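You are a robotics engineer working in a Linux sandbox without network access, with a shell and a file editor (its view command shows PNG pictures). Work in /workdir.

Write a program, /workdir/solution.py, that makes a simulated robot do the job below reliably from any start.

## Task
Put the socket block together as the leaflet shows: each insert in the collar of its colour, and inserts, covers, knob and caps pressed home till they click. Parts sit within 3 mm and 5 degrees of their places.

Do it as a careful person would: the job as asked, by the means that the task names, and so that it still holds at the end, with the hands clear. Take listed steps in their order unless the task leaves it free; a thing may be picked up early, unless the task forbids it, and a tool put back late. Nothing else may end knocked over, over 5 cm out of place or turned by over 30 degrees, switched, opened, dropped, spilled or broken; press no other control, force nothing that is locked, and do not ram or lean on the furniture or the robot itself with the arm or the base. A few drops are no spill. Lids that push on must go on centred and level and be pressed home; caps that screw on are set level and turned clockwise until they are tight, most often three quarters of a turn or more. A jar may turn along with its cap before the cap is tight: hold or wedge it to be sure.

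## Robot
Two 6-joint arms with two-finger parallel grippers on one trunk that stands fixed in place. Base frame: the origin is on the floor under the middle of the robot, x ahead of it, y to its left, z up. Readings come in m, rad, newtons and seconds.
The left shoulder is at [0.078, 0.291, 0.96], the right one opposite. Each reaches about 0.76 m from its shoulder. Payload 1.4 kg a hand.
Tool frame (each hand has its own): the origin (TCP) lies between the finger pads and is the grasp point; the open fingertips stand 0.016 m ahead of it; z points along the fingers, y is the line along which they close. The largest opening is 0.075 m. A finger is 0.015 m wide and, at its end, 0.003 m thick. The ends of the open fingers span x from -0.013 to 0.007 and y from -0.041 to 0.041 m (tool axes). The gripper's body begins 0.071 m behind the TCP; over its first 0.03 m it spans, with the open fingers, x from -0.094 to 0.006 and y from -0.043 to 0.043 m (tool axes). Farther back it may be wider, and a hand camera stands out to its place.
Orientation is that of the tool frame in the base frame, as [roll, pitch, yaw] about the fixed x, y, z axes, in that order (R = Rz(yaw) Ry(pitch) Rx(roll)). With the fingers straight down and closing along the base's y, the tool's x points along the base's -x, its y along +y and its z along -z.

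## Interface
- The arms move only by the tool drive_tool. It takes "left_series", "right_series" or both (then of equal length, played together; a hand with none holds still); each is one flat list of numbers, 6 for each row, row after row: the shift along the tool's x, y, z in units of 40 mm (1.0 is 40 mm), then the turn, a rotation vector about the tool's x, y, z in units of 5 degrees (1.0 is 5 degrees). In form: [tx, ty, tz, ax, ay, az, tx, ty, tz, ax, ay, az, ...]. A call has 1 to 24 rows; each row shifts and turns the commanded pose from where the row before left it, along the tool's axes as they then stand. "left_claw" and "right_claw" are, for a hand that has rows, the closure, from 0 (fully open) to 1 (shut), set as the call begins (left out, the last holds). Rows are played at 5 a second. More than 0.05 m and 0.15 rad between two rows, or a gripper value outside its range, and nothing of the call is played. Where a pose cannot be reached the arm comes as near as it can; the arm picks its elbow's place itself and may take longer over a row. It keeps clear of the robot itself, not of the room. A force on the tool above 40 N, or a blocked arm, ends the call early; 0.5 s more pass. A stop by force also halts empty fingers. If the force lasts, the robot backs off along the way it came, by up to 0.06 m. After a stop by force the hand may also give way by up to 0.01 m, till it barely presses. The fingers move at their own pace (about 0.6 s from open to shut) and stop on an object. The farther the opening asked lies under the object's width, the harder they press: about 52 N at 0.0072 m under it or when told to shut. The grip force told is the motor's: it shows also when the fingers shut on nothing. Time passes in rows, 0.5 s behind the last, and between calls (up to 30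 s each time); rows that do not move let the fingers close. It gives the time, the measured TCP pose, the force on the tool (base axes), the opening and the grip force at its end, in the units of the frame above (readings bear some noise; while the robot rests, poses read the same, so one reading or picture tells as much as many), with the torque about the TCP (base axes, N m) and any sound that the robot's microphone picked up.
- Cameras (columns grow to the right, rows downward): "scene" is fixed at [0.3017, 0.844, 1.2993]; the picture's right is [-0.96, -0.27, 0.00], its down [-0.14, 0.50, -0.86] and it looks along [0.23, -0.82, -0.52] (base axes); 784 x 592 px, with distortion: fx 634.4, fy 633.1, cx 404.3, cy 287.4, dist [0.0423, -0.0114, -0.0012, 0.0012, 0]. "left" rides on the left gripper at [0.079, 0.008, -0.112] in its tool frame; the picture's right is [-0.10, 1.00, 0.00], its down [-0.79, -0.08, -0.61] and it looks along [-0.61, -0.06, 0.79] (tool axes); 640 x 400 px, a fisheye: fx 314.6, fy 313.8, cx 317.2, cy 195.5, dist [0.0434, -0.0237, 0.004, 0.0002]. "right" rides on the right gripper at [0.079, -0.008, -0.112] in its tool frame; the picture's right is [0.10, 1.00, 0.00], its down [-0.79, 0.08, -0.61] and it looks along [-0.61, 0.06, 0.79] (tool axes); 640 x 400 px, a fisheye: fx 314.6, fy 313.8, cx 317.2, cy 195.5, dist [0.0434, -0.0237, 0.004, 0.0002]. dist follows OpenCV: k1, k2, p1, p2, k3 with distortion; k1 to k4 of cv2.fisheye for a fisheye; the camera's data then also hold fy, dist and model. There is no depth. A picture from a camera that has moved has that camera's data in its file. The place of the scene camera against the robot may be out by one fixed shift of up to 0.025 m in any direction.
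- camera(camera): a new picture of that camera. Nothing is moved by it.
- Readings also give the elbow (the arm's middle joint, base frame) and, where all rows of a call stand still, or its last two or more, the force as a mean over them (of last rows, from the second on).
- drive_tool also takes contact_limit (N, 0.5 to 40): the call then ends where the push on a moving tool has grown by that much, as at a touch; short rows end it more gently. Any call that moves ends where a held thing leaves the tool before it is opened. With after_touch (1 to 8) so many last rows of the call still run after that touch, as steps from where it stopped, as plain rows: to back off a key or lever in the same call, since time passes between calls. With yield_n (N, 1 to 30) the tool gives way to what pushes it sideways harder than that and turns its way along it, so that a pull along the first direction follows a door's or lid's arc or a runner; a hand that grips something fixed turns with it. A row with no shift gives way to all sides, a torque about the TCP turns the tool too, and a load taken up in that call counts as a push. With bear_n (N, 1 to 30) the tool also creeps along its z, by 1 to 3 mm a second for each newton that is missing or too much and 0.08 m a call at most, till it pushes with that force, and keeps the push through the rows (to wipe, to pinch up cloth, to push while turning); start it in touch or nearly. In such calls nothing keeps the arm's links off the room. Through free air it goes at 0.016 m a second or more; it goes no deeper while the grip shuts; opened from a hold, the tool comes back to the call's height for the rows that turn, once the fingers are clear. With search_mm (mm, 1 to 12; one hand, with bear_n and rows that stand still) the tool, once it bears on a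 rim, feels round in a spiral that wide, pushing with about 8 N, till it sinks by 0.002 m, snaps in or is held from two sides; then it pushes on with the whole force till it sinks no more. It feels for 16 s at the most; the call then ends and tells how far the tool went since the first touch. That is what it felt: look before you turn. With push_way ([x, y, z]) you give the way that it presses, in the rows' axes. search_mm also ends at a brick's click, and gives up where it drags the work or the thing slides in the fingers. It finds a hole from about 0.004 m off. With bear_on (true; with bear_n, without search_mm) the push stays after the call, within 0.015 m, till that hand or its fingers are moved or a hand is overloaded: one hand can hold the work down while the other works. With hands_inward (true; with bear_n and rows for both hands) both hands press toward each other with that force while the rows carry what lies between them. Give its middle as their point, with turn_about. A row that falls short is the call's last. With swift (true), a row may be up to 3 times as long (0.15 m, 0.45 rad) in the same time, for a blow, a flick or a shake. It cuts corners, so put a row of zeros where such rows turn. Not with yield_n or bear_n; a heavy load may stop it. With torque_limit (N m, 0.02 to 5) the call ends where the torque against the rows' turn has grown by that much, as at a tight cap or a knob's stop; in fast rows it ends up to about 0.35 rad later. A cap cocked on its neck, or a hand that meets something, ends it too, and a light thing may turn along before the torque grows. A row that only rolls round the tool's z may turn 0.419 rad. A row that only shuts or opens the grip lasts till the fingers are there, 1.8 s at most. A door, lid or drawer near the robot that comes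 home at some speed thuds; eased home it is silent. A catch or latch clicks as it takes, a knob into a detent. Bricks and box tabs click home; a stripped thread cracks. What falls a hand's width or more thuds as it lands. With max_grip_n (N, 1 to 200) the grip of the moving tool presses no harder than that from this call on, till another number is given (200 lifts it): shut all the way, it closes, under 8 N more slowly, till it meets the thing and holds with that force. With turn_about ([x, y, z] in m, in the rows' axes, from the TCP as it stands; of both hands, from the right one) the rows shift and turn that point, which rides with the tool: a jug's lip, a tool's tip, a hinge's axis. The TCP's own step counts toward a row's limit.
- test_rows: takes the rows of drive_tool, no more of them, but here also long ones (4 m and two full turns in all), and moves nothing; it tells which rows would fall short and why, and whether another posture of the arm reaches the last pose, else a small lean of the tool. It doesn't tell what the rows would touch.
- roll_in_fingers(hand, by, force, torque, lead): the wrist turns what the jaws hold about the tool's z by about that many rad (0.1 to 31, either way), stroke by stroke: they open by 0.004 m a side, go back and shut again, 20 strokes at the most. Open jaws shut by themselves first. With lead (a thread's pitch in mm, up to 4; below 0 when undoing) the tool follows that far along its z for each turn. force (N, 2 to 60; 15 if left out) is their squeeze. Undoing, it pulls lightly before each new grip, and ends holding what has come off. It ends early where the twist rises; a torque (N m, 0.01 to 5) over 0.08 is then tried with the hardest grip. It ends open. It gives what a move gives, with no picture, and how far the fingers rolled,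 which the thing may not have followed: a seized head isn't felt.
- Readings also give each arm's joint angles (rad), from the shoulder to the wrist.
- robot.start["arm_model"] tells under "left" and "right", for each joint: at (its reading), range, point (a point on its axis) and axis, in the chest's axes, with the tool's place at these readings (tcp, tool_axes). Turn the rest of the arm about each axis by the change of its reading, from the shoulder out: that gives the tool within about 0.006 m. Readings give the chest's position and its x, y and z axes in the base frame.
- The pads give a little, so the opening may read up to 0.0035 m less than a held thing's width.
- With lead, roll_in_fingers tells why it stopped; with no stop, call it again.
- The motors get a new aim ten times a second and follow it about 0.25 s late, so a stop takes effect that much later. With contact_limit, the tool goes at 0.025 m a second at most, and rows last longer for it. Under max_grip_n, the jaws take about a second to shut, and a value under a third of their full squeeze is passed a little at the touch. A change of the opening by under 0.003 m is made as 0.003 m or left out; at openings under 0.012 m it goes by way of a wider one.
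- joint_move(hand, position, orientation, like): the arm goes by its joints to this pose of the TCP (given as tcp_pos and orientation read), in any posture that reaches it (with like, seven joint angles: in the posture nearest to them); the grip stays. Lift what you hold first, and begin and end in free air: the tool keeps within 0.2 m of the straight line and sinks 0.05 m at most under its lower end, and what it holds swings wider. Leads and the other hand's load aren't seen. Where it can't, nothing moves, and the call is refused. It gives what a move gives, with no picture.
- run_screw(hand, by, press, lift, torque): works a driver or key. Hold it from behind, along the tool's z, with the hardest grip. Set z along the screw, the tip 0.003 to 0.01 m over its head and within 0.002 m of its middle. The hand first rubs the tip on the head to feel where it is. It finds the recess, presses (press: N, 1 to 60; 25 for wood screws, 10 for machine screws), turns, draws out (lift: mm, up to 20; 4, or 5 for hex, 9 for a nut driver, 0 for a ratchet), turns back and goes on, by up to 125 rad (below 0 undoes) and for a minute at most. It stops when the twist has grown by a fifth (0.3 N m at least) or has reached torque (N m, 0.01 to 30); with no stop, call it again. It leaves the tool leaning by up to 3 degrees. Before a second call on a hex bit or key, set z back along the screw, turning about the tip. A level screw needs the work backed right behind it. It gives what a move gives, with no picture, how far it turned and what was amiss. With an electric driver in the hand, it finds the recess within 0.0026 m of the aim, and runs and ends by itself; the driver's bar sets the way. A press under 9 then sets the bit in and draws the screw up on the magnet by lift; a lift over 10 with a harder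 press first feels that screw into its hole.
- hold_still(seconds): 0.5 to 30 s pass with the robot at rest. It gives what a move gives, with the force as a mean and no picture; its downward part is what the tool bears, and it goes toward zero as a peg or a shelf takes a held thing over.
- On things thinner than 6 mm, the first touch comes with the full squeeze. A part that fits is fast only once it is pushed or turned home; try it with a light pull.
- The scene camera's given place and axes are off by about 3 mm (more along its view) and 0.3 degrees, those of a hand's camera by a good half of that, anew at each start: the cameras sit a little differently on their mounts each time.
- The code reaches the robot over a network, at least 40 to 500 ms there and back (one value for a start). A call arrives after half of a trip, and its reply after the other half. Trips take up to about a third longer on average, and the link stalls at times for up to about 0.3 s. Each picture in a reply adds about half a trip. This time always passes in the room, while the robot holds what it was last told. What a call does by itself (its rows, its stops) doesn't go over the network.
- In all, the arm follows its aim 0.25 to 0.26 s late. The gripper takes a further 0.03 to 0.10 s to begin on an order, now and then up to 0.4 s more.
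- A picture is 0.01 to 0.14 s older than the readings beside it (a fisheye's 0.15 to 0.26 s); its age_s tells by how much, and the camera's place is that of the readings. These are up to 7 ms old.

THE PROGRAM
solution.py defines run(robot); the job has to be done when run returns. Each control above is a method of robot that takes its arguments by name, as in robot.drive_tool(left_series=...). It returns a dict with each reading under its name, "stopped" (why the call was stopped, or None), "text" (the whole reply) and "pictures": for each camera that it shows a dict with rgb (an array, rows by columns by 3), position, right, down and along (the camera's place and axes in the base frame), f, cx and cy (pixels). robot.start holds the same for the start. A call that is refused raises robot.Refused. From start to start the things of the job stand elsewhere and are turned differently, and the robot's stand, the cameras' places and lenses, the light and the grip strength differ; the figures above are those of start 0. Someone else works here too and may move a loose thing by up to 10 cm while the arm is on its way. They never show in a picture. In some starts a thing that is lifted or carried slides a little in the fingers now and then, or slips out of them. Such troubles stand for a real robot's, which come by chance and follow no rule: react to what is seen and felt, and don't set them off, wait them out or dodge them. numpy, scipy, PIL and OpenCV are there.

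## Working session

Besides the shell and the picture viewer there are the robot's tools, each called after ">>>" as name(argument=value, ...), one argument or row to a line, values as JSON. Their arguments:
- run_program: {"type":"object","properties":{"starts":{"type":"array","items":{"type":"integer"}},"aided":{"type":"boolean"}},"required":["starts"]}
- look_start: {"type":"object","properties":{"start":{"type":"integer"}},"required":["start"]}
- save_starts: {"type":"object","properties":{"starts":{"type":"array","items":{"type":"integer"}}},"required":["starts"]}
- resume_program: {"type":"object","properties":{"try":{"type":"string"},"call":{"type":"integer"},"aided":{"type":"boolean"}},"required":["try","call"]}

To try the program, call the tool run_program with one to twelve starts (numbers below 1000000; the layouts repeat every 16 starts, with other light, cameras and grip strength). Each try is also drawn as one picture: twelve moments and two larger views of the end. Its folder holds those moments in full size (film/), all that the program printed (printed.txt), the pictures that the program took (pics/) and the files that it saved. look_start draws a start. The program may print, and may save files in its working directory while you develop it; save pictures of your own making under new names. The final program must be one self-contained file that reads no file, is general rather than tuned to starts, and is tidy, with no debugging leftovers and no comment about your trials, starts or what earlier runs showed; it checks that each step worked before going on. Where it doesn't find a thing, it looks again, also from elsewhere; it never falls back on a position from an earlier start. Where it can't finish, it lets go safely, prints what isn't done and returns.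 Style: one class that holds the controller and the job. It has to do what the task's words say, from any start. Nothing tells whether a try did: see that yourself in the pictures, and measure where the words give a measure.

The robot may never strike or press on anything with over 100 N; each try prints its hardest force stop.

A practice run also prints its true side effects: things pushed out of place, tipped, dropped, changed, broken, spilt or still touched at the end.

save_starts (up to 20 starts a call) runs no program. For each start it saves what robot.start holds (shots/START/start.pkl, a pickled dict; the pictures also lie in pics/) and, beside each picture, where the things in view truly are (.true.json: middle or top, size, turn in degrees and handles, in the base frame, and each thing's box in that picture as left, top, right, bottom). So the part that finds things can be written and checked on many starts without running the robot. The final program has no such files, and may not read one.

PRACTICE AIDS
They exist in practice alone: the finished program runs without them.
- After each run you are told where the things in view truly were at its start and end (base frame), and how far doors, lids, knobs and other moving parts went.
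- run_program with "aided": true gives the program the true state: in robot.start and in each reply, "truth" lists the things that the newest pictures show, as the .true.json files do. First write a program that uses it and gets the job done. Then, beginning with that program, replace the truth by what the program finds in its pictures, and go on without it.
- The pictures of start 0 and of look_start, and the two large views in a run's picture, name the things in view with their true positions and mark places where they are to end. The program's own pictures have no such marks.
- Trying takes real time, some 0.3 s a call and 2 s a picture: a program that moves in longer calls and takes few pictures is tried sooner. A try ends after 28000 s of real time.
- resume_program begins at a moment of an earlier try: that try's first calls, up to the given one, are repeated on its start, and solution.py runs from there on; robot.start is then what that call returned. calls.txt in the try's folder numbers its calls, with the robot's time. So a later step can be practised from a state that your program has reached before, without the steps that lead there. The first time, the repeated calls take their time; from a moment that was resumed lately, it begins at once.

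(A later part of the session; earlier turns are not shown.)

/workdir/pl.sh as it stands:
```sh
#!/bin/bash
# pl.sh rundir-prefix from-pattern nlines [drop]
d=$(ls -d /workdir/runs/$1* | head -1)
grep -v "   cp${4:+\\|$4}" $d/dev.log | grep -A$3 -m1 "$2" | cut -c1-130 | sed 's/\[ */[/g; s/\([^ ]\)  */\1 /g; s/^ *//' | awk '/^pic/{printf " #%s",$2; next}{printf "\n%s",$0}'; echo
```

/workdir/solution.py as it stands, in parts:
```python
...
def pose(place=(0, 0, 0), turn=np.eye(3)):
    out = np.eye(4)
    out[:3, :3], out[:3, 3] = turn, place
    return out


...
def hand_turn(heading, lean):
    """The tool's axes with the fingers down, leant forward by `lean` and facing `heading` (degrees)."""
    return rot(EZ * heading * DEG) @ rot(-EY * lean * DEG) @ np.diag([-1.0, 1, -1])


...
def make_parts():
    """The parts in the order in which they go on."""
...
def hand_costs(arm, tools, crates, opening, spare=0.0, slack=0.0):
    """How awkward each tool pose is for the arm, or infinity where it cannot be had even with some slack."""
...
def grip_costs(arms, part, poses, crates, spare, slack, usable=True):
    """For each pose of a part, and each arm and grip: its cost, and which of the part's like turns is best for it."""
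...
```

```bash
cd /workdir && cat > /tmp/t1.py <<'EOF'
import sys; sys.path.insert(0,'/workdir')
import solution as S, numpy as np
arm=S.Record(name='left',side=1,root=S.pose((0.058,0.291,0.96)),offset=np.array([0.01,-0.01,0.0,0.03,0.02,-0.02]),blocked=[])
tools=np.array([S.pose((0.45,0.2,0.85),S.hand_turn(h,l)) for h in (0,30,90,180) for l in (0,20)])
print(S.hand_costs(arm,tools,[],0.04))
print(S.hand_costs(arm,tools[:1],[],0.04))
P=S.make_parts()
c,t=S.grip_costs([arm],P[0],[S.pose((0.45,0.2,0.79))],[],0.016,0)
print(c.min(),c.shape)
EOF
python3 /tmp/t1.py; sed -n 1,30p src/dev_base.py | cut -c1-200; cat sm.sh
```

```text
[0.0 0.0 0.0 0.0 0.0 0.2 inf inf]
[0.0]
0.0018050145409657214 (1, 228)


import pickle, time
np.set_printoptions(precision=1, suppress=True, linewidth=200, floatmode='fixed')
LOG = open('dev.log', 'w')
def log(*a): print(*a, file=LOG, flush=True)
TN={'frame':'cover frame','knob':'timer knob','cap':'blanking cap'}
class Spy:
    """Wraps the robot: keeps every picture with the readings and truth beside it."""
    def __init__(s, robot):
        s.r = robot; s.start = robot.start; s.Refused = robot.Refused; s.last = robot.start; s.shots = []; s.tag = ''; s.n = 0; s.now = None
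    def drive_tool(s, **k):
        s.n += 1; r = s.last = s.r.drive_tool(**k)
        s.tell(r); return r
    def joint_move(s, **k):
        s.n += 1; r = s.last = s.r.joint_move(**k); s.tell(r); return r
    def tell(s, r):
        extra = [l for l in r['text'].split('\n') if not l.startswith(('left_', 'right_', 't:', 'chest', 'left joints', 'right joints', 'stops so far'))]
        if extra or r['stopped']: log('   call', s.n, [e[:110] for e in extra])
    def camera(s, camera):
        s.n += 1; r = s.r.camera(camera=camera); p = dict(r['pictures'][camera]); s.now = r.get('truth')
        if 'heard' in r['text']: log('   CAMERA HEARD', s.n, r['text'][:200])
        p['rgb'] = cv2.imencode('.png', p['rgb'])[1]
        s.shots.append(dict(n=s.n, tag=s.tag, hand=camera, pic=p, read={k: v for k, v in s.last.items() if k.startswith(camera + '_') or k == 't'}, truth=r.get('truth')))
        return r
    def save(s):
        pickle.dump(({k: v for k, v in s.start.items() if k != 'pictures'}, s.shots), open('shots.pkl', 'wb'))
def show(J,v,*items):
    if not hasattr(J.robot,'shots'): return
    J.robot.shots[-1].setdefault('extra',[]).append(dict(cam=pose(v.eye,v.axes),poses=[it[1] for it in items],tool=[a.tool for a in J.arms],
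#!/bin/bash
# summary of runs: sm.sh 025
for d in /workdir/runs/$1*; do echo "== $(basename $d): $(grep -h 'PART\|INJECT\|TROUBLE\|END\|goal stage\|stopped\|thud\|refind\|out of reach' $d/dev.log | sed 's/^PART \(..\)[a-z]* *\(.\?\)[a-z]* /\1\2@/; s/ *goal stage.*/stage/; s/TROUBLE /!/; s/INJECT \([a-z]*\).*/<\1>/; s/stopped in row [0-9]* (.* hand): //; s/^ *call //' | cut -c1-40 | tr '\n' ' ') $(cat $d/printed.txt 2>/dev/null)"; done
```

>>> run_program(
  starts=[125,126,127,128,129,130,132,133,134,135,243,251],
  aided=true,
)

```text
start 125: the program ran to its end; ended at 826 s after 451 calls; force stops 0; side effects: none; picture: runs/060_start125/film.png
truly, at the start (base frame, m): wall box middle [0.527, -0.027, 0.777], turned -91.0 degrees; cover frame middle [0.468, 0.197, 0.765], turned -1.0 degrees; switch insert middle [0.439, 0.075, 0.773], turned -91.0 degrees; socket insert middle [0.428, -0.043, 0.773], turned -114.0 degrees; timer insert middle [0.296, -0.106, 0.769], turned 2.0 degrees; switch cover middle [0.324, -0.017, 0.76], turned -95.0 degrees; socket cover middle [0.356, 0.081, 0.762], turned -91.0 degrees; timer cover middle [0.547, -0.249, 0.764], turned -67.0 degrees; timer knob middle [0.321, -0.204, 0.76], turned -171.0 degrees; blanking cap middle [0.332, -0.3, 0.752], turned 96.0 degrees; blanking cap middle [0.417, -0.343, 0.751], turned 38.0 degrees; brown parts board middle [0.453, -0.01, 0.751], turned -91.0 degrees
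truly, at the end (base frame, m): wall box middle [0.527, -0.027, 0.777], turned -91.0 degrees; cover frame middle [0.526, -0.026, 0.802], turned 89.0 degrees; switch cover middle [0.528, 0.045, 0.814], turned -91.0 degrees; socket cover middle [0.527, -0.027, 0.817], turned -91.0 degrees; timer cover middle [0.526, -0.098, 0.818], turned -91.0 degrees; timer knob middle [0.526, -0.098, 0.829], turned 151.0 degrees; blanking cap middle [0.529, 0.102, 0.801], turned 54.0 degrees; blanking cap middle [0.525, -0.156, 0.8], turned 43.0 degrees; tart middle [0.516, 0.466, 0.754], turned 90.0 degrees; tart middle [0.516, 0.383, 0.754], turned 147.0 degrees; tart middle [0.6, 0.465, 0.754], turned -156.0 degrees; tart middle [0.6, 0.382, 0.754], turned -99.0 degrees; baking tray middle [0.6, 0.424, 0.744], turned 90.0 degrees; pizza box inner wall middle [0.6, 0.565, 0.741], turned to 0.0 degrees (shut 90.0, open 0.0); pizza box wall top middle [0.6, 0.59, 0.741], turned to 0.0 degrees (shut 90.0, open 0.0); pizza box front wall middle [0.6, 0.616, 0.741], turned to -0.0 degrees (shut 90.0, open 0.0)
truly, parts that move: pizza box left front ear turns from 90 (shut) to 0 (open) degrees: -0 at the start, -0 to -0 on the way, -0 at the end; pizza box inner wall turns from 90 (shut) to 0 (open) degrees: 0 at the start, 0 to 0 on the way, 0 at the end; pizza box wall top turns from 90 (shut) to 0 (open) degrees: 0 at the start, 0 to 0 on the way, 0 at the end; pizza box front wall turns from 90 (shut) to 0 (open) degrees: -0 at the start, -0 to -0 on the way, -0 at the end

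start 126: the program ran to its end; ended at 921 s after 446 calls; force stops 0; side effects: none; picture: runs/060_start126/film.png
truly, at the start (base frame, m): wall box middle [0.566, 0.128, 0.777], turned -97.0 degrees; cover frame middle [0.532, 0.357, 0.765], turned -7.0 degrees; switch insert middle [0.49, 0.239, 0.773], turned -97.0 degrees; socket insert middle [0.598, -0.08, 0.773], turned 40.0 degrees; timer insert middle [0.369, 0.07, 0.773], turned -151.0 degrees; switch cover middle [0.357, 0.173, 0.76], turned -177.0 degrees; socket cover middle [0.378, 0.271, 0.762], turned -89.0 degrees; timer cover middle [0.446, -0.003, 0.764], turned -30.0 degrees; timer knob middle [0.393, -0.072, 0.76], turned 45.0 degrees; blanking cap middle [0.46, -0.111, 0.751], turned -67.0 degrees; blanking cap middle [0.45, 0.127, 0.763], turned 152.0 degrees; brown parts board middle [0.494, 0.153, 0.751], turned -97.0 degrees; tart middle [0.566, 0.483, 0.754], turned 147.0 degrees
truly, at the end (base frame, m): wall box middle [0.565, 0.128, 0.777], turned -97.0 degrees; cover frame middle [0.565, 0.129, 0.802], turned -97.0 degrees; switch cover middle [0.574, 0.199, 0.814], turned -97.0 degrees; socket cover middle [0.565, 0.128, 0.817], turned -97.0 degrees; timer cover middle [0.556, 0.058, 0.818], turned -97.0 degrees; timer knob middle [0.556, 0.058, 0.829], turned 32.0 degrees; blanking cap middle [0.549, 0.0, 0.801], turned -103.0 degrees; blanking cap middle [0.581, 0.256, 0.8], turned 79.0 degrees; tart middle [0.566, 0.483, 0.754], turned 147.0 degrees; tart middle [0.566, 0.566, 0.754], turned 90.0 degrees; pizza box left front ear middle [0.531, 0.714, 0.741], turned to -0.0 degrees (shut 90.0, open 0.0); brown parts board middle [0.494, 0.153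, 0.751], turned -97.0 degrees; tart middle [0.65, 0.482, 0.754], turned -99.0 degrees; baking tray middle [0.65, 0.524, 0.744], turned 90.0 degrees; tart middle [0.65, 0.565, 0.754], turned -156.0 degrees
truly, parts that move: pizza box left front ear turns from 90 (shut) to 0 (open) degrees: -0 at the start, -0 to -0 on the way, -0 at the end

start 127: the program ran to its end; ended at 866 s after 476 calls; force stops 0; side effects: none; picture: runs/060_start127/film.png
truly, at the start (base frame, m): wall box middle [0.584, 0.095, 0.777], turned -90.0 degrees; cover frame middle [0.522, 0.318, 0.765], turned 0.0 degrees; switch insert middle [0.483, -0.058, 0.773], turned 14.0 degrees; socket insert middle [0.447, -0.173, 0.761], turned -37.0 degrees; timer insert middle [0.495, 0.11, 0.773], turned -90.0 degrees; switch cover middle [0.361, 0.165, 0.758], turned 165.0 degrees; socket cover middle [0.507, 0.412, 0.75], turned -17.0 degrees; timer cover middle [0.446, 0.021, 0.764], turned -20.0 degrees; timer knob middle [0.319, -0.138, 0.748], turned -68.0 degrees; blanking cap middle [0.425, -0.043, 0.763], turned 0.0 degrees; blanking cap middle [0.686, -0.135, 0.751], turned 17.0 degrees; brown parts board middle [0.51, 0.11, 0.751], turned -90.0 degrees
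truly, at the end (base frame, m): wall box middle [0.583, 0.095, 0.777], turned -90.0 degrees; cover frame middle [0.583, 0.095, 0.802], turned -90.0 degrees; switch cover middle [0.583, 0.166, 0.814], turned -90.0 degrees; socket cover middle [0.583, 0.095, 0.817], turned -90.0 degrees; timer cover middle [0.583, 0.024, 0.818], turned -90.0 degrees; timer knob middle [0.583, 0.024, 0.829], turned 178.0 degrees; blanking cap middle [0.583, 0.224, 0.801], turned -7.0 degrees; blanking cap middle [0.583, -0.034, 0.801], turned 122.0 degrees; tart middle [0.616, 0.533, 0.754], turned 147.0 degrees; tart middle [0.616, 0.616, 0.754], turned 90.0 degrees

start 128: the program ran to its end; ended at 879 s after 499 calls; force stops 0; side effects: none; picture: runs/060_start128/film.png
truly, at the start (base frame, m): wall box middle [0.596, 0.132, 0.777], turned -98.0 degrees; cover frame middle [0.564, 0.362, 0.765], turned -8.0 degrees; switch insert middle [0.521, 0.243, 0.773], turned -98.0 degrees; socket insert middle [0.38, 0.081, 0.773], turned 39.0 degrees; timer insert middle [0.383, -0.1, 0.768], turned -52.0 degrees; switch cover middle [0.452, 0.175, 0.76], turned 153.0 degrees; socket cover middle [0.4, 0.275, 0.762], turned -139.0 degrees; timer cover middle [0.499, -0.197, 0.752], turned -166.0 degrees; timer knob middle [0.601, -0.093, 0.76], turned -136.0 degrees; blanking cap middle [0.622, -0.183, 0.751], turned -112.0 degrees; blanking cap middle [0.413, -0.042, 0.763], turned 59.0 degrees; tart middle [0.616, 0.533, 0.754], turned 147.0 degrees
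truly, at the end (base frame, m): wall box middle [0.596, 0.132, 0.777], turned -98.0 degrees; cover frame middle [0.595, 0.133, 0.802], turned -98.0 degrees; switch cover middle [0.605, 0.203, 0.814], turned 82.0 degrees; socket cover middle [0.596, 0.132, 0.817], turned -98.0 degrees; timer cover middle [0.586, 0.062, 0.818], turned -98.0 degrees; timer knob middle [0.586, 0.062, 0.829], turned -147.0 degrees; blanking cap middle [0.613, 0.26, 0.8], turned -59.0 degrees; blanking cap middle [0.579, 0.005, 0.8], turned 48.0 degrees; tart middle [0.616, 0.533, 0.754], turned 147.0 degrees; brown parts board middle [0.525, 0.157, 0.751], turned -98.0 degrees

start 129: the program ran to its end; ended at 878 s after 475 calls; force stops 0; side effects: none; picture: runs/060_start129/film.png
truly, at the start (base frame, m): wall box middle [0.611, 0.056, 0.777], turned -89.0 degrees; cover frame middle [0.545, 0.278, 0.765], turned 1.0 degrees; switch insert middle [0.514, 0.133, 0.773], turned -68.0 degrees; socket insert middle [0.357, -0.031, 0.76], turned -106.0 degrees; timer insert middle [0.465, -0.035, 0.773], turned 115.0 degrees; switch cover middle [0.415, 0.075, 0.76], turned 48.0 degrees; socket cover middle [0.437, 0.158, 0.762], turned -89.0 degrees; timer cover middle [0.439, -0.21, 0.759], turned -135.0 degrees; timer knob middle [0.554, -0.232, 0.748], turned -115.0 degrees; blanking cap middle [0.525, -0.045, 0.763], turned -171.0 degrees; blanking cap middle [0.64, -0.154, 0.763], turned -61.0 degrees; brown parts board middle [0.536, 0.069, 0.751], turned -89.0 degrees; tart middle [0.616, 0.483, 0.754], turned 147.0 degrees
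truly, at the end (base frame, m): wall box middle [0.609, 0.055, 0.777], turned -89.0 degrees; cover frame middle [0.609, 0.056, 0.802], turned -89.0 degrees; switch cover middle [0.608, 0.126, 0.814], turned 91.0 degrees; socket cover middle [0.609, 0.055, 0.817], turned -89.0 degrees; timer cover middle [0.61, -0.016, 0.818], turned -90.0 degrees; timer knob middle [0.61, -0.016, 0.829], turned -111.0 degrees; blanking cap middle [0.607, 0.184, 0.801], turned 152.0 degrees; blanking cap middle [0.61, -0.074, 0.8], turned -76.0 degrees; tart middle [0.616, 0.483, 0.754], turned 147.0 degrees; tart middle [0.616, 0.566, 0.754], turned 90.0 degrees

start 130: the program ran to its end; ended at 973 s after 449 calls; force stops 0; side effects: none; picture: runs/060_start130/film.png
truly, at the start (base frame, m): wall box middle [0.58, -0.054, 0.777], turned -88.0 degrees; cover frame middle [0.488, 0.211, 0.765], turned -1.0 degrees; switch insert middle [0.428, 0.105, 0.773], turned 114.0 degrees; socket insert middle [0.382, -0.278, 0.761], turned 149.0 degrees; timer insert middle [0.427, 0.304, 0.761], turned -161.0 degrees; switch cover middle [0.376, 0.004, 0.76], turned -91.0 degrees; socket cover middle [0.332, 0.121, 0.762], turned 104.0 degrees; timer cover middle [0.337, -0.087, 0.764], turned -113.0 degrees; timer knob middle [0.434, 0.01, 0.76], turned -6.0 degrees; blanking cap middle [0.485, -0.23, 0.763], turned 59.0 degrees; blanking cap middle [0.29, -0.204, 0.751], turned -75.0 degrees; brown parts board middle [0.474, 0.003, 0.751], turned -91.0 degrees; tart middle [0.566, 0.433, 0.754], turned 147.0 degrees
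truly, at the end (base frame, m): wall box middle [0.58, -0.054, 0.777], turned -88.0 degrees; cover frame middle [0.579, -0.054, 0.802], turned 92.0 degrees; switch cover middle [0.577, 0.017, 0.814], turned -88.0 degrees; socket cover middle [0.58, -0.054, 0.817], turned 92.0 degrees; timer cover middle [0.583, -0.125, 0.818], turned -87.0 degrees; timer knob middle [0.583, -0.125, 0.829], turned -29.0 degrees; blanking cap middle [0.585, -0.184, 0.801], turned 114.0 degrees; blanking cap middle [0.574, 0.074, 0.8], turned 107.0 degrees; tart middle [0.566, 0.433, 0.754], turned 147.0 degrees; tart middle [0.65, 0.432, 0.754], turned -99.0 degrees; tart middle [0.65, 0.515, 0.754], turned -156.0 degrees; baking tray middle [0.65, 0.474, 0.744], turned 90.0 degrees
truly, parts that move: pizza box left front ear turns from 90 (shut) to 0 (open) degrees: -0 at the start, -0 to -0 on the way, -0 at the end

start 132: the program ran to its end; ended at 953 s after 461 calls; force stops 0; side effects: none; picture: runs/060_start132/film.png
truly, at the start (base frame, m): wall box middle [0.484, 0.095, 0.777], turned -90.0 degrees; cover frame middle [0.422, 0.318, 0.765], turned 0.0 degrees; switch insert middle [0.391, 0.405, 0.761], turned 64.0 degrees; socket insert middle [0.306, -0.187, 0.76], turned 164.0 degrees; timer insert middle [0.257, 0.291, 0.77], turned 12.0 degrees; switch cover middle [0.334, 0.117, 0.76], turned -117.0 degrees; socket cover middle [0.382, 0.215, 0.762], turned -114.0 degrees; timer cover middle [0.259, 0.008, 0.761], turned -70.0 degrees; timer knob middle [0.442, -0.166, 0.748], turned 118.0 degrees; blanking cap middle [0.234, -0.062, 0.751], turned 169.0 degrees; blanking cap middle [0.37, -0.026, 0.763], turned -67.0 degrees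; brown parts board middle [0.41, 0.11, 0.751], turned -90.0 degrees; tart middle [0.516, 0.533, 0.754], turned 147.0 degrees
truly, at the end (base frame, m): wall box middle [0.484, 0.095, 0.777], turned -90.0 degrees; cover frame middle [0.483, 0.096, 0.802], turned -90.0 degrees; switch cover middle [0.484, 0.166, 0.814], turned -90.0 degrees; socket cover middle [0.484, 0.095, 0.817], turned -90.0 degrees; timer cover middle [0.484, 0.024, 0.818], turned 90.0 degrees; timer knob middle [0.484, 0.024, 0.829], turned 65.0 degrees; blanking cap middle [0.484, -0.034, 0.801], turned 24.0 degrees; tart middle [0.516, 0.533, 0.754], turned 147.0 degrees; tart middle [0.516, 0.616, 0.754], turned 90.0 degrees; tart middle [0.6, 0.533, 0.754], turned -99.0 degrees; baking tray middle [0.6, 0.574, 0.744], turned 90.0 degrees; tart middle [0.6, 0.616, 0.754], turned -156.0 degrees; brown parts board middle [0.41, 0.11, 0.751], turned -90.0 degrees; pizza box left front ear middle [0.481, 0.764, 0.741], turned to -0.0 degrees (shut 90.0, open 0.0)
truly, parts that move: pizza box left front ear turns from 90 (shut) to 0 (open) degrees: -0 at the start, -0 to -0 on the way, -0 at the end

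start 133: the program ran to its end; ended at 761 s after 406 calls; force stops 0; side effects: none; picture: runs/060_start133/film.png
truly, at the start (base frame, m): wall box middle [0.518, 0.13, 0.777], turned -84.0 degrees; cover frame middle [0.434, 0.346, 0.765], turned 6.0 degrees; switch insert middle [0.419, 0.141, 0.773], turned -127.0 degrees; socket insert middle [0.437, 0.052, 0.773], turned -84.0 degrees; timer insert middle [0.426, -0.173, 0.761], turned 38.0 degrees; switch cover middle [0.355, -0.141, 0.756], turned -61.0 degrees; socket cover middle [0.324, 0.215, 0.762], turned -108.0 degrees; timer cover middle [0.315, -0.034, 0.763], turned -121.0 degrees; timer knob middle [0.402, -0.038, 0.76], turned 96.0 degrees; blanking cap middle [0.597, -0.074, 0.763], turned -86.0 degrees; blanking cap middle [0.524, -0.191, 0.751], turned 4.0 degrees; brown parts board middle [0.443, 0.138, 0.751], turned -84.0 degrees
truly, at the end (base frame, m): wall box middle [0.518, 0.131, 0.777], turned -84.0 degrees; cover frame middle [0.518, 0.13, 0.802], turned -84.0 degrees; switch cover middle [0.511, 0.201, 0.814], turned -85.0 degrees; socket cover middle [0.518, 0.131, 0.817], turned -84.0 degrees; timer cover middle [0.525, 0.06, 0.818], turned -84.0 degrees; timer knob middle [0.525, 0.06, 0.829], turned 123.0 degrees; blanking cap middle [0.505, 0.259, 0.8], turned 158.0 degrees; blanking cap middle [0.531, 0.002, 0.8], turned 68.0 degrees; tart middle [0.566, 0.533, 0.754], turned 147.0 degrees; brown parts board middle [0.443, 0.138, 0.751], turned -84.0 degrees; tart middle [0.65, 0.532, 0.754], turned -99.0 degrees

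start 134: the program ran to its end; ended at 898 s after 474 calls; force stops 0; side effects: none; picture: runs/060_start134/film.png
truly, at the start (base frame, m): wall box middle [0.538, 0.011, 0.777], turned -85.0 degrees; cover frame middle [0.456, 0.227, 0.765], turned 5.0 degrees; switch insert middle [0.425, 0.119, 0.773], turned -79.0 degrees; socket insert middle [0.41, -0.215, 0.773], turned -111.0 degrees; timer insert middle [0.54, -0.323, 0.761], turned -170.0 degrees; switch cover middle [0.351, 0.022, 0.76], turned -85.0 degrees; socket cover middle [0.325, 0.121, 0.762], turned 7.0 degrees; timer cover middle [0.345, -0.076, 0.764], turned -18.0 degrees; timer knob middle [0.336, -0.248, 0.755], turned -74.0 degrees; blanking cap middle [0.453, -0.009, 0.763], turned 76.0 degrees; blanking cap middle [0.412, -0.345, 0.751], turned -76.0 degrees; tart middle [0.566, 0.383, 0.754], turned 147.0 degrees; tart middle [0.566, 0.466, 0.754], turned 90.0 degrees; brown parts board middle [0.463, 0.019, 0.751], turned -85.0 degrees; pizza box left front ear middle [0.531, 0.614, 0.741], turned to -0.0 degrees (shut 90.0, open 0.0); tart middle [0.65, 0.382, 0.754], turned -99.0 degrees
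truly, at the end (base frame, m): wall box middle [0.538, 0.011, 0.777], turned -85.0 degrees; cover frame middle [0.538, 0.011, 0.802], turned 95.0 degrees; switch cover middle [0.531, 0.082, 0.814], turned -85.0 degrees; socket cover middle [0.538, 0.011, 0.817], turned 95.0 degrees; timer cover middle [0.544, -0.06, 0.818], turned -85.0 degrees; timer knob middle [0.544, -0.06, 0.829], turned 141.0 degrees; blanking cap middle [0.526, 0.139, 0.8], turned -40.0 degrees; blanking cap middle [0.549, -0.118, 0.8], turned -11.0 degrees; tart middle [0.566, 0.466, 0.754], turned 90.0 degrees; tart middle [0.566, 0.383, 0.754], turned 147.0 degrees; pizza box left front ear middle [0.531, 0.614, 0.741], turned to -0.0 degrees (shut 90.0, open 0.0); tart middle [0.65, 0.465, 0.754], turned -156.0 degrees; tart middle [0.65, 0.382, 0.754], turned -99.0 degrees; baking tray middle [0.65, 0.424, 0.744], turned 90.0 degrees
truly, parts that move: pizza box left front ear turns from 90 (shut) to 0 (open) degrees: -0 at the start, -0 to -0 on the way, -0 at the end

start 135: the program ran to its end; ended at 779 s after 389 calls; force stops 0; side effects: none; picture: runs/060_start135/film.png
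truly, at the start (base frame, m): wall box middle [0.525, 0.043, 0.777], turned -94.0 degrees; cover frame middle [0.48, 0.271, 0.765], turned -4.0 degrees; switch insert middle [0.444, 0.15, 0.773], turned -94.0 degrees; socket insert middle [0.456, -0.216, 0.767], turned 55.0 degrees; timer insert middle [0.341, -0.127, 0.773], turned 92.0 degrees; switch cover middle [0.354, 0.072, 0.76], turned -94.0 degrees; socket cover middle [0.312, 0.216, 0.76], turned -31.0 degrees; timer cover middle [0.33, -0.031, 0.764], turned -165.0 degrees; timer knob middle [0.328, -0.197, 0.748], turned -120.0 degrees; blanking cap middle [0.437, -0.032, 0.763], turned -4.0 degrees; blanking cap middle [0.396, -0.081, 0.763], turned 22.0 degrees; brown parts board middle [0.452, 0.064, 0.751], turned -94.0 degrees; tart middle [0.516, 0.483, 0.754], turned 147.0 degrees; tart middle [0.516, 0.566, 0.754], turned 90.0 degrees; tart middle [0.6, 0.483, 0.754], turned -99.0 degrees; pizza box left front ear middle [0.481, 0.714, 0.741], turned to -0.0 degrees (shut 90.0, open 0.0)
truly, at the end (base frame, m): wall box middle [0.524, 0.043, 0.777], turned -94.0 degrees; cover frame middle [0.524, 0.044, 0.802], turned -94.0 degrees; switch cover middle [0.53, 0.114, 0.814], turned -94.0 degrees; socket cover middle [0.524, 0.043, 0.817], turned 85.0 degrees; timer cover middle [0.519, -0.027, 0.818], turned 85.0 degrees; timer knob middle [0.519, -0.027, 0.829], turned -164.0 degrees; blanking cap middle [0.515, -0.085, 0.801], turned 55.0 degrees; blanking cap middle [0.534, 0.172, 0.801], turned -13.0 degrees; tart middle [0.516, 0.483, 0.754], turned 147.0 degrees; baking tray middle [0.6, 0.524, 0.744], turned 90.0 degrees
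truly, parts that move: pizza box left front ear turns from 90 (shut) to 0 (open) degrees: -0 at the start, -0 to -0 on the way, -0 at the end

start 243: the program ran to its end; ended at 1435 s after 653 calls; force stops 0; side effects: none; picture: runs/060_start243/film.png
truly, at the start (base frame, m): wall box middle [0.642, -0.029, 0.777], turned -78.0 degrees; cover frame middle [0.493, 0.247, 0.765], turned 7.0 degrees; switch insert middle [0.48, 0.122, 0.773], turned -83.0 degrees; socket insert middle [0.345, -0.184, 0.76], turned 104.0 degrees; timer insert middle [0.386, -0.086, 0.773], turned 123.0 degrees; switch cover middle [0.395, 0.005, 0.76], turned 49.0 degrees; socket cover middle [0.361, 0.103, 0.762], turned 6.0 degrees; timer cover middle [0.536, -0.338, 0.752], turned 160.0 degrees; timer knob middle [0.438, -0.22, 0.76], turned -163.0 degrees; blanking cap middle [0.466, -0.111, 0.763], turned -8.0 degrees; blanking cap middle [0.487, -0.03, 0.763], turned -120.0 degrees; brown parts board middle [0.505, 0.039, 0.751], turned -83.0 degrees
truly, at the end (base frame, m): wall box middle [0.643, -0.03, 0.776], turned -78.0 degrees; cover frame middle [0.645, -0.029, 0.801], turned 102.0 degrees; switch cover middle [0.632, 0.04, 0.813], turned 101.0 degrees; socket cover middle [0.646, -0.029, 0.815], turned -78.0 degrees; timer cover middle [0.661, -0.099, 0.816], turned -78.0 degrees; timer knob middle [0.662, -0.099, 0.827], turned 118.0 degrees; blanking cap middle [0.671, -0.156, 0.797], turned 31.0 degrees; blanking cap middle [0.619, 0.097, 0.799], turned -173.0 degrees; tart middle [0.616, 0.466, 0.754], turned 90.0 degrees; tart middle [0.616, 0.383, 0.754], turned 147.0 degrees; pizza box left front ear middle [0.581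, 0.614, 0.741], turned to -0.0 degrees (shut 90.0, open 0.0)
truly, parts that move: pizza box left front ear turns from 90 (shut) to 0 (open) degrees: -0 at the start, -0 to -0 on the way, -0 at the end

start 251: the program ran to its end; ended at 865 s after 496 calls; force stops 0; side effects: none; picture: runs/060_start251/film.png
truly, at the start (base frame, m): wall box middle [0.608, -0.078, 0.775], turned -87.0 degrees; cover frame middle [0.481, 0.23, 0.765], turned 0.0 degrees; switch insert middle [0.454, 0.107, 0.773], turned -90.0 degrees; socket insert middle [0.535, 0.13, 0.773], turned -37.0 degrees; timer insert middle [0.477, -0.129, 0.773], turned 30.0 degrees; switch cover middle [0.317, 0.03, 0.757], turned 99.0 degrees; socket cover middle [0.369, 0.138, 0.762], turned 170.0 degrees; timer cover middle [0.438, 0.013, 0.764], turned 89.0 degrees; timer knob middle [0.379, -0.283, 0.748], turned 26.0 degrees; blanking cap middle [0.478, -0.286, 0.751], turned 2.0 degrees; blanking cap middle [0.54, -0.286, 0.751], turned -96.0 degrees; brown parts board middle [0.47, 0.022, 0.751], turned -90.0 degrees
truly, at the end (base frame, m): wall box middle [0.612, -0.078, 0.774], turned -88.0 degrees; cover frame middle [0.617, -0.079, 0.799], turned 92.0 degrees; switch insert middle [0.612, -0.007, 0.79], turned -88.0 degrees; switch cover middle [0.616, -0.007, 0.811], turned 93.0 degrees; socket cover middle [0.619, -0.078, 0.813], turned 92.0 degrees; timer cover middle [0.622, -0.149, 0.814], turned 91.0 degrees; timer knob middle [0.624, -0.149, 0.825], turned -10.0 degrees; blanking cap middle [0.612, 0.051, 0.798], turned -172.0 degrees; blanking cap middle [0.621, -0.207, 0.797], turned -78.0 degrees; tart middle [0.566, 0.433, 0.754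], turned 147.0 degrees; tart middle [0.566, 0.516, 0.754], turned 90.0 degrees; tart middle [0.65, 0.433, 0.754], turned -99.0 degrees; tart middle [0.65, 0.516, 0.754], turned -156.0 degrees; baking tray middle [0.65, 0.474, 0.744], turned 90.0 degrees
truly, parts that move: pizza box left front ear turns from 90 (shut) to 0 (open) degrees: -0 at the start, -0 to -0 on the way, -0 at the end
```

```bash
cd /workdir && ./sm.sh 060; grep -c "pop" runs/060*/dev.log; grep MEND runs/060*/dev.log
```

```text
== 060_start125: soi@28 swi@67 tii@110 !it was not where it had been 117 fr@163 soc@191 swc@231 tic@268 !it would not go in 311 kn@336 ca@368 ca@399 stage END [] 451 825.6  
== 060_start126: soi@28 stage !it was not where it had been 53 swi@102 tii@141 fr@181 soc@204 swc@241 tic@279 !it would not go in 322 kn@349 ca@381 ca@413 END [] 446 920.5  
== 060_start127: soi@28 swi@69 tii@107 fr@147 soc@172 swc@208 tic@245 kn@282 stage ca@336 stage stage ca@443 END [] 476 866.1  
== 060_start128: soi@28 swi@69 78 ['the held thing left the tool; the c !it slipped out of the fingers 81 tii@122 stage 151 ['the held thing left the tool; the  !it slipped out of the fingers 154 fr@194 205 ['the held thing left the tool; the  !it slipped out of the fingers 208 soc@238 swc@277 tic@314 stage kn@369 ca@412 ca@444 stage END [] 499 878.9  
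== 060_start129: soi@28 swi@79 tii@118 fr@157 !it would not go in 223 stage soc@256 swc@291 tic@326 kn@361 ca@394 !the fingers do not get round it 403 ca@440 END [] 475 877.5  
== 060_start130: soi@28 swi@67 tii@114 123 ['the held thing left the tool; the  !it slipped out of the fingers 126 stage fr@193 soc@219 swc@255 tic@294 kn@330 ca@364 ca@395 stage END [] 449 972.4  
== 060_start132: soi@28 swi@69 tii@110 fr@149 MEND timer insert 3 2 188 ['the arm was blocked (hand on somet MEND switch insert 3 2 MEND socket insert 4 2 soc@213 swc@248 tic@287 stage kn@340 ca@373 stage ca@427 END [] 461 953.2  
== 060_start133: soi@28 swi@68 tii@108 fr@151 soc@175 swc@214 tic@249 kn@285 ca@318 ca@350 stage END [] 406 761.1  
== 060_start134: soi@28 swi@69 tii@109 fr@149 soc@190 swc@226 tic@261 kn@298 !it was not where it had been 304 !it would not go in 365 stage ca@405 ca@437 END [] 474 897.8  
== 060_start135: soi@28 swi@68 tii@114 fr@154 soc@180 swc@215 tic@251 kn@288 ca@320 ca@354 END [] 389 779.0  
== 060_start243: soi@28 stage swi@87 tii@127 fr@167 !it has shifted in the fingers 181 stage !the fingers missed it 200 !the fingers missed it 210 !the fingers missed it 223 !the fingers missed it 233 !the fingers missed it 243 !the fingers missed it 253 !the fingers missed it 265 !the fingers missed it 275 !the fingers missed it 285 !the fingers missed it 295 soc@331 368 ['heard: snap', 'the arm was blocked swc@371 tic@407 stage kn@534 !it has shifted in the fingers 546 stage ca@586 ca@619 END [] 653 1434.4  
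== 060_start251: soi@28 swi@68 tii@109 fr@150 soc@177 swc@212 stage tic@266 !it would not go in 308 stage MEND timer cover 6 1 kn@376 ca@412 ca@443 stage END [] 496 864.6  
runs/060_start125/dev.log:0
runs/060_start126/dev.log:0
runs/060_start127/dev.log:0
runs/060_start128/dev.log:0
runs/060_start129/dev.log:0
runs/060_start130/dev.log:0
runs/060_start132/dev.log:1
runs/060_start133/dev.log:0
runs/060_start134/dev.log:0
runs/060_start135/dev.log:0
runs/060_start243/dev.log:0
runs/060_start251/dev.log:1
runs/060_start132/dev.log:MEND timer insert 3 2
runs/060_start132/dev.log:MEND switch insert 3 2
runs/060_start132/dev.log:MEND socket insert 4 2
runs/060_start251/dev.log:MEND timer cover 6 1
```

```bash
cd /workdir && ./pl.sh 060_start243 "PART frame" 120 'land\|truth' | cut -c1-170
```

```text
PART frame 167 #170
inspect 0.75 [0.8 -1.0 0.6] tilt 1 True
plan frame 0.5 0.9 1.69 0.006 0.002 0.0
arm left width 0.018000000000000002 lean 50 fitting True
see part 0.89 [0.3 1.6 0.6] 0.6 #172
see part 0.85 [-0.0 0.9 0.5] 0.2 #174
closed 16.7 18.000000000000004
see held 0.75 [0.9 0.1 -0.0] [-0.2 0.0 -0.2] #178
goal seat 0.78 [639.0 -27.6 801.7]
see held 0.67 [-0.5 0.1 0.7] [-0.1 0.3 -0.0] #181
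see box 0.41 [6.7 -7.3 -0.4] [-0.0 0.3 -0.4]
wide [111.1 80.4 475.6] 0.77 [1.5 -7.8 -2.2] [-0.5 5.0 -0.1] #181
TROUBLE it has shifted in the fingers 181
goal stage 4.4 [494.4 246.7 758.5]
see held 0.78 [0.8 0.0 -0.8] [0.0 -0.3 -0.0] #184 #192
inspect 0.77 [0.4 -2.2 -2.2] tilt 0 True
plan frame 0.16 0.83 2.09 0.006 0.002 0.004
arm left width 0.018000000000000002 lean 55 fitting False
see part 0.88 [-0.1 2.5 0.8] 0.7 #194
see part 0.81 [-0.9 0.7 -0.1] 0.2 #196
closed 0.0 18.000000000000004
TROUBLE the fingers missed it 200 #202
inspect 0.78 [0.4 -3.9 -1.2] tilt 1 True
plan frame 0.19 3.81 5.06 0.006 0.002 0.004
arm left width 0.018000000000000002 lean 55 fitting False
see part 0.88 [0.3 3.1 1.3] 0.7 #204
see part 0.82 [-0.2 0.6 0.4] 0.2 #206
closed 0.0 18.000000000000004
TROUBLE the fingers missed it 210 #212
inspect 0.78 [0.1 -3.9 -1.3] tilt 1 True
plan frame 0.17 6.7 7.96 0.006 0.002 0.004
arm left width 0.018000000000000002 lean 55 fitting False
see part 0.88 [0.3 3.0 0.8] 0.8 #214
see part 0.81 [-0.0 1.4 0.3] 0.2 #216
closed 0.0 18.000000000000004
TROUBLE the fingers missed it 223 #225
inspect 0.79 [-0.6 -4.2 -1.4] tilt 0 True
plan frame 0.19 9.67 10.92 0.006 0.002 0.004
arm left width 0.018000000000000002 lean 55 fitting False
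see part 0.87 [0.8 3.2 1.1] 0.8 #227
see part 0.8 [-0.6 0.9 0.4] 0.1 #229
closed 0.0 18.000000000000004
TROUBLE the fingers missed it 233 #235
inspect 0.78 [-0.3 -4.0 -1.4] tilt 0 True
plan frame 0.18 12.59 13.85 0.006 0.002 0.004
arm left width 0.018000000000000002 lean 55 fitting False
see part 0.87 [0.2 3.3 1.1] 0.8 #237
see part 0.82 [-0.2 0.5 0.1] 0.1 #239
closed 0.0 18.000000000000004
TROUBLE the fingers missed it 243 #245
inspect 0.82 [-0.1 -3.8 -1.2] tilt 1 True
plan frame 0.19 15.54 16.8 0.006 0.002 0.004
arm left width 0.018000000000000002 lean 55 fitting False
see part 0.88 [0.6 2.8 1.0] 0.7 #247
see part 0.82 [-0.3 0.9 0.3] 0.2 #249
closed 0.0 18.000000000000004
TROUBLE the fingers missed it 253 #255
inspect 0.79 [-0.3 -3.8 -1.2] tilt 1 True
plan frame 0.18 18.46 19.71 0.006 0.002 0.004
arm left width 0.018000000000000002 lean 55 fitting False
see part 0.87 [0.6 3.0 0.9] 0.6 #257
see part 0.81 [-0.3 1.1 0.3] 0.2 #259
closed 0.0 18.000000000000004
TROUBLE the fingers missed it 265 #267
inspect 0.8 [-0.3 -4.0 -1.4] tilt 1 True
plan frame 0.2 21.41 22.66 0.006 0.002 0.004
arm left width 0.018000000000000002 lean 55 fitting False
see part 0.87 [0.2 3.1 1.3] 0.7 #269
see part 0.82 [0.0 0.7 0.2] 0.1 #271
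closed 0.0 18.000000000000004
TROUBLE the fingers missed it 275 #277
inspect 0.78 [-0.6 -3.6 -1.2] tilt 1 True
plan frame 0.17 24.36 25.62 0.006 0.002 0.004
arm left width 0.018000000000000002 lean 55 fitting False
see part 0.87 [0.9 3.1 0.9] 0.7 #279
see part 0.8 [-0.3 0.9 0.2] 0.2 #281
closed 0.0 18.000000000000004
TROUBLE the fingers missed it 285 #287
inspect 0.79 [-0.4 -3.8 -1.4] tilt 1 True
plan frame 0.2 27.35 28.61 0.006 0.002 0.004
arm left width 0.018000000000000002 lean 55 fitting False
see part 0.87 [0.6 2.8 1.3] 0.7 #289
see part 0.81 [-0.3 0.6 0.4] 0.2 #291
closed 0.0 18.000000000000004
```

```bash
cd /workdir && ./pl.sh 060_start132 "PART frame" 80 'land\|truth' | cut -c1-170; tail -20 runs/060_start132/dev.log | cut -c1-200
```

```text
PART frame 149 #151
inspect 0.52 [2.1 0.3 -0.2] tilt 0 True
plan frame 0.05 0.07 0.26 0.016 0.0 0
arm left width 0.018000000000000002 lean 10 fitting True
see part 0.76 [-0.1 0.4 -0.8] 0.4 #153
see part 0.75 [0.0 -0.4 0.1] 0.2 #155
closed 16.8 18.000000000000004
see held 0.75 [-1.0 -0.4 -0.9] [0.2 -0.3 0.2] #159
goal seat 0.27 [485.2 92.9 801.5]
see held 0.75 [0.2 0.4 -0.3] [-0.1 0.1 0.0] #161
see box 0.83 [-0.8 -0.6 -0.5] [-0.4 0.5 -0.1] #161
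see held 0.81 [-0.1 0.0 0.2] [0.1 -0.1 -0.0] #163
see box 0.82 [1.4 2.5 -0.2] [-0.2 0.3 0.2] #163
at [0.5 1.4 0.3] [0.3 -0.1 0.1]
at [0.1 1.3 -0.0] [0.3 0.1 0.0]
sunk 0.3
sunk 1.6
sunk 1.5
sunk 2.1
at [-0.4 -0.4 -2.1] [-0.1 0.2 -0.1]
see box 0.81 [-0.1 -0.1 -0.4] [-0.0 0.1 0.0] #171
see held 0.8 [-0.1 -0.1 -0.1] [0.2 0.2 -0.2] #171
seat off [-0.5 -0.2 2.4] [-0.4 -0.1 0.0]
call 173 ['heard: pop, pop']
press left 12 0.06
see box 0.72 [-0.4 -1.1 0.8] [-0.1 0.1 -0.1] #176
sits 0.78 [-0.3 -0.0 -0.0] #176
seat off [-0.3 -0.0 -0.0] [0.5 0.1 0.0]
MEND timer insert 3 2
press left 14 0.2
see box 0.68 [0.3 -0.3 1.3] [-0.3 -0.2 -0.1] #178
tip [1.4 -0.3 -4.2] 3
tip 14 [2.4 -0.5 -3.8] 3
tip 20 [1.6 -0.7 -4.3] 3
tip 24 [1.1 -0.5 -4.4] 3
tip 28 [1.5 -0.6 -4.6] 3
tip 32 [1.4 -0.6 -4.5] 3
call 188 ['stopped in row 9 (left hand): the arm was blocked (hand on something outside); the commanded pose is now the m']
tip 36 [3.2 -0.9 -4.7] 3
MEND switch insert 3 2
press left 0 0.14
see box 0.66 [-0.3 3.3 -0.9] [0.4 -0.1 0.1] #193
tip [0.5 -0.7 -3.1] 3
tip 14 [0.8 -0.2 -3.3] 3
tip 20 [0.4 -0.4 -3.3] 3
call 200 ['heard: snap']
tip 24 [1.7 -0.4 -4.3] 4
MEND socket insert 4 2
press left 12 0.16
see box 0.68 [-0.5 -3.3 -0.5] [-0.2 0.0 -0.2] #204
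tip [1.7 -1.5 -2.0] 4
tip 14 [2.1 -2.0 -2.0] 4
tip 20 [0.5 -1.1 -2.0] 4
call 211 ['heard: snap']
tip 24 [2.3 -1.5 -2.9] 5
PART socket cover 213 #215
inspect 0.85 [2.1 -0.8 -0.8] tilt 0 True
plan socket cover 0.22 0.24 0.38 0.016 0.0 0
arm left width 0.056 lean 30 fitting True
see part 0.93 [1.0 -0.4 -0.6] 0.3 #217
see part 0.92 [0.1 -0.2 -0.1] 0.1 #219
closed 55.2 56.0
see held 0.82 [-0.0 0.1 -0.3] [-0.1 0.0 0.0]
      sunk 10.6
      at [ -0.4  -0.8 -10.0] [-0.3 -0.1 -0.1]
   see box 0.73 [-1.5  0.2 -0.3] [0.4 0.1 0.4]
   pic 448
   see held 0.63 [ 0.0  0.0 -0.0] [ 0.0 -0.3 -0.0]
   pic 448
      truth [-2.0  3.5  1.8] tilt 0 1 yaw 66
   seat off [-0.3 -0.3  0.6] [-0.2 -0.0 -0.5]
   cp 451 t 929.6 cpu 137
   press right 14 0.09
   see box 0.72 [0.4 2.1 0.3] [-0.1 -0.1 -0.1]
   pic 453
   sits 0.83 [0.1 0.0 1.0]
   pic 453
   seat off [0.1 0.0 1.0] [0.0 0.1 0.0]
   call 456 ['heard: snap']
      tip [-1.8  1.4 -3.2] 9
      tip 14 [-2.5  0.6 -3.2] 9
   cp 460 t 948.6 cpu 138
END [] 461 953.2
```

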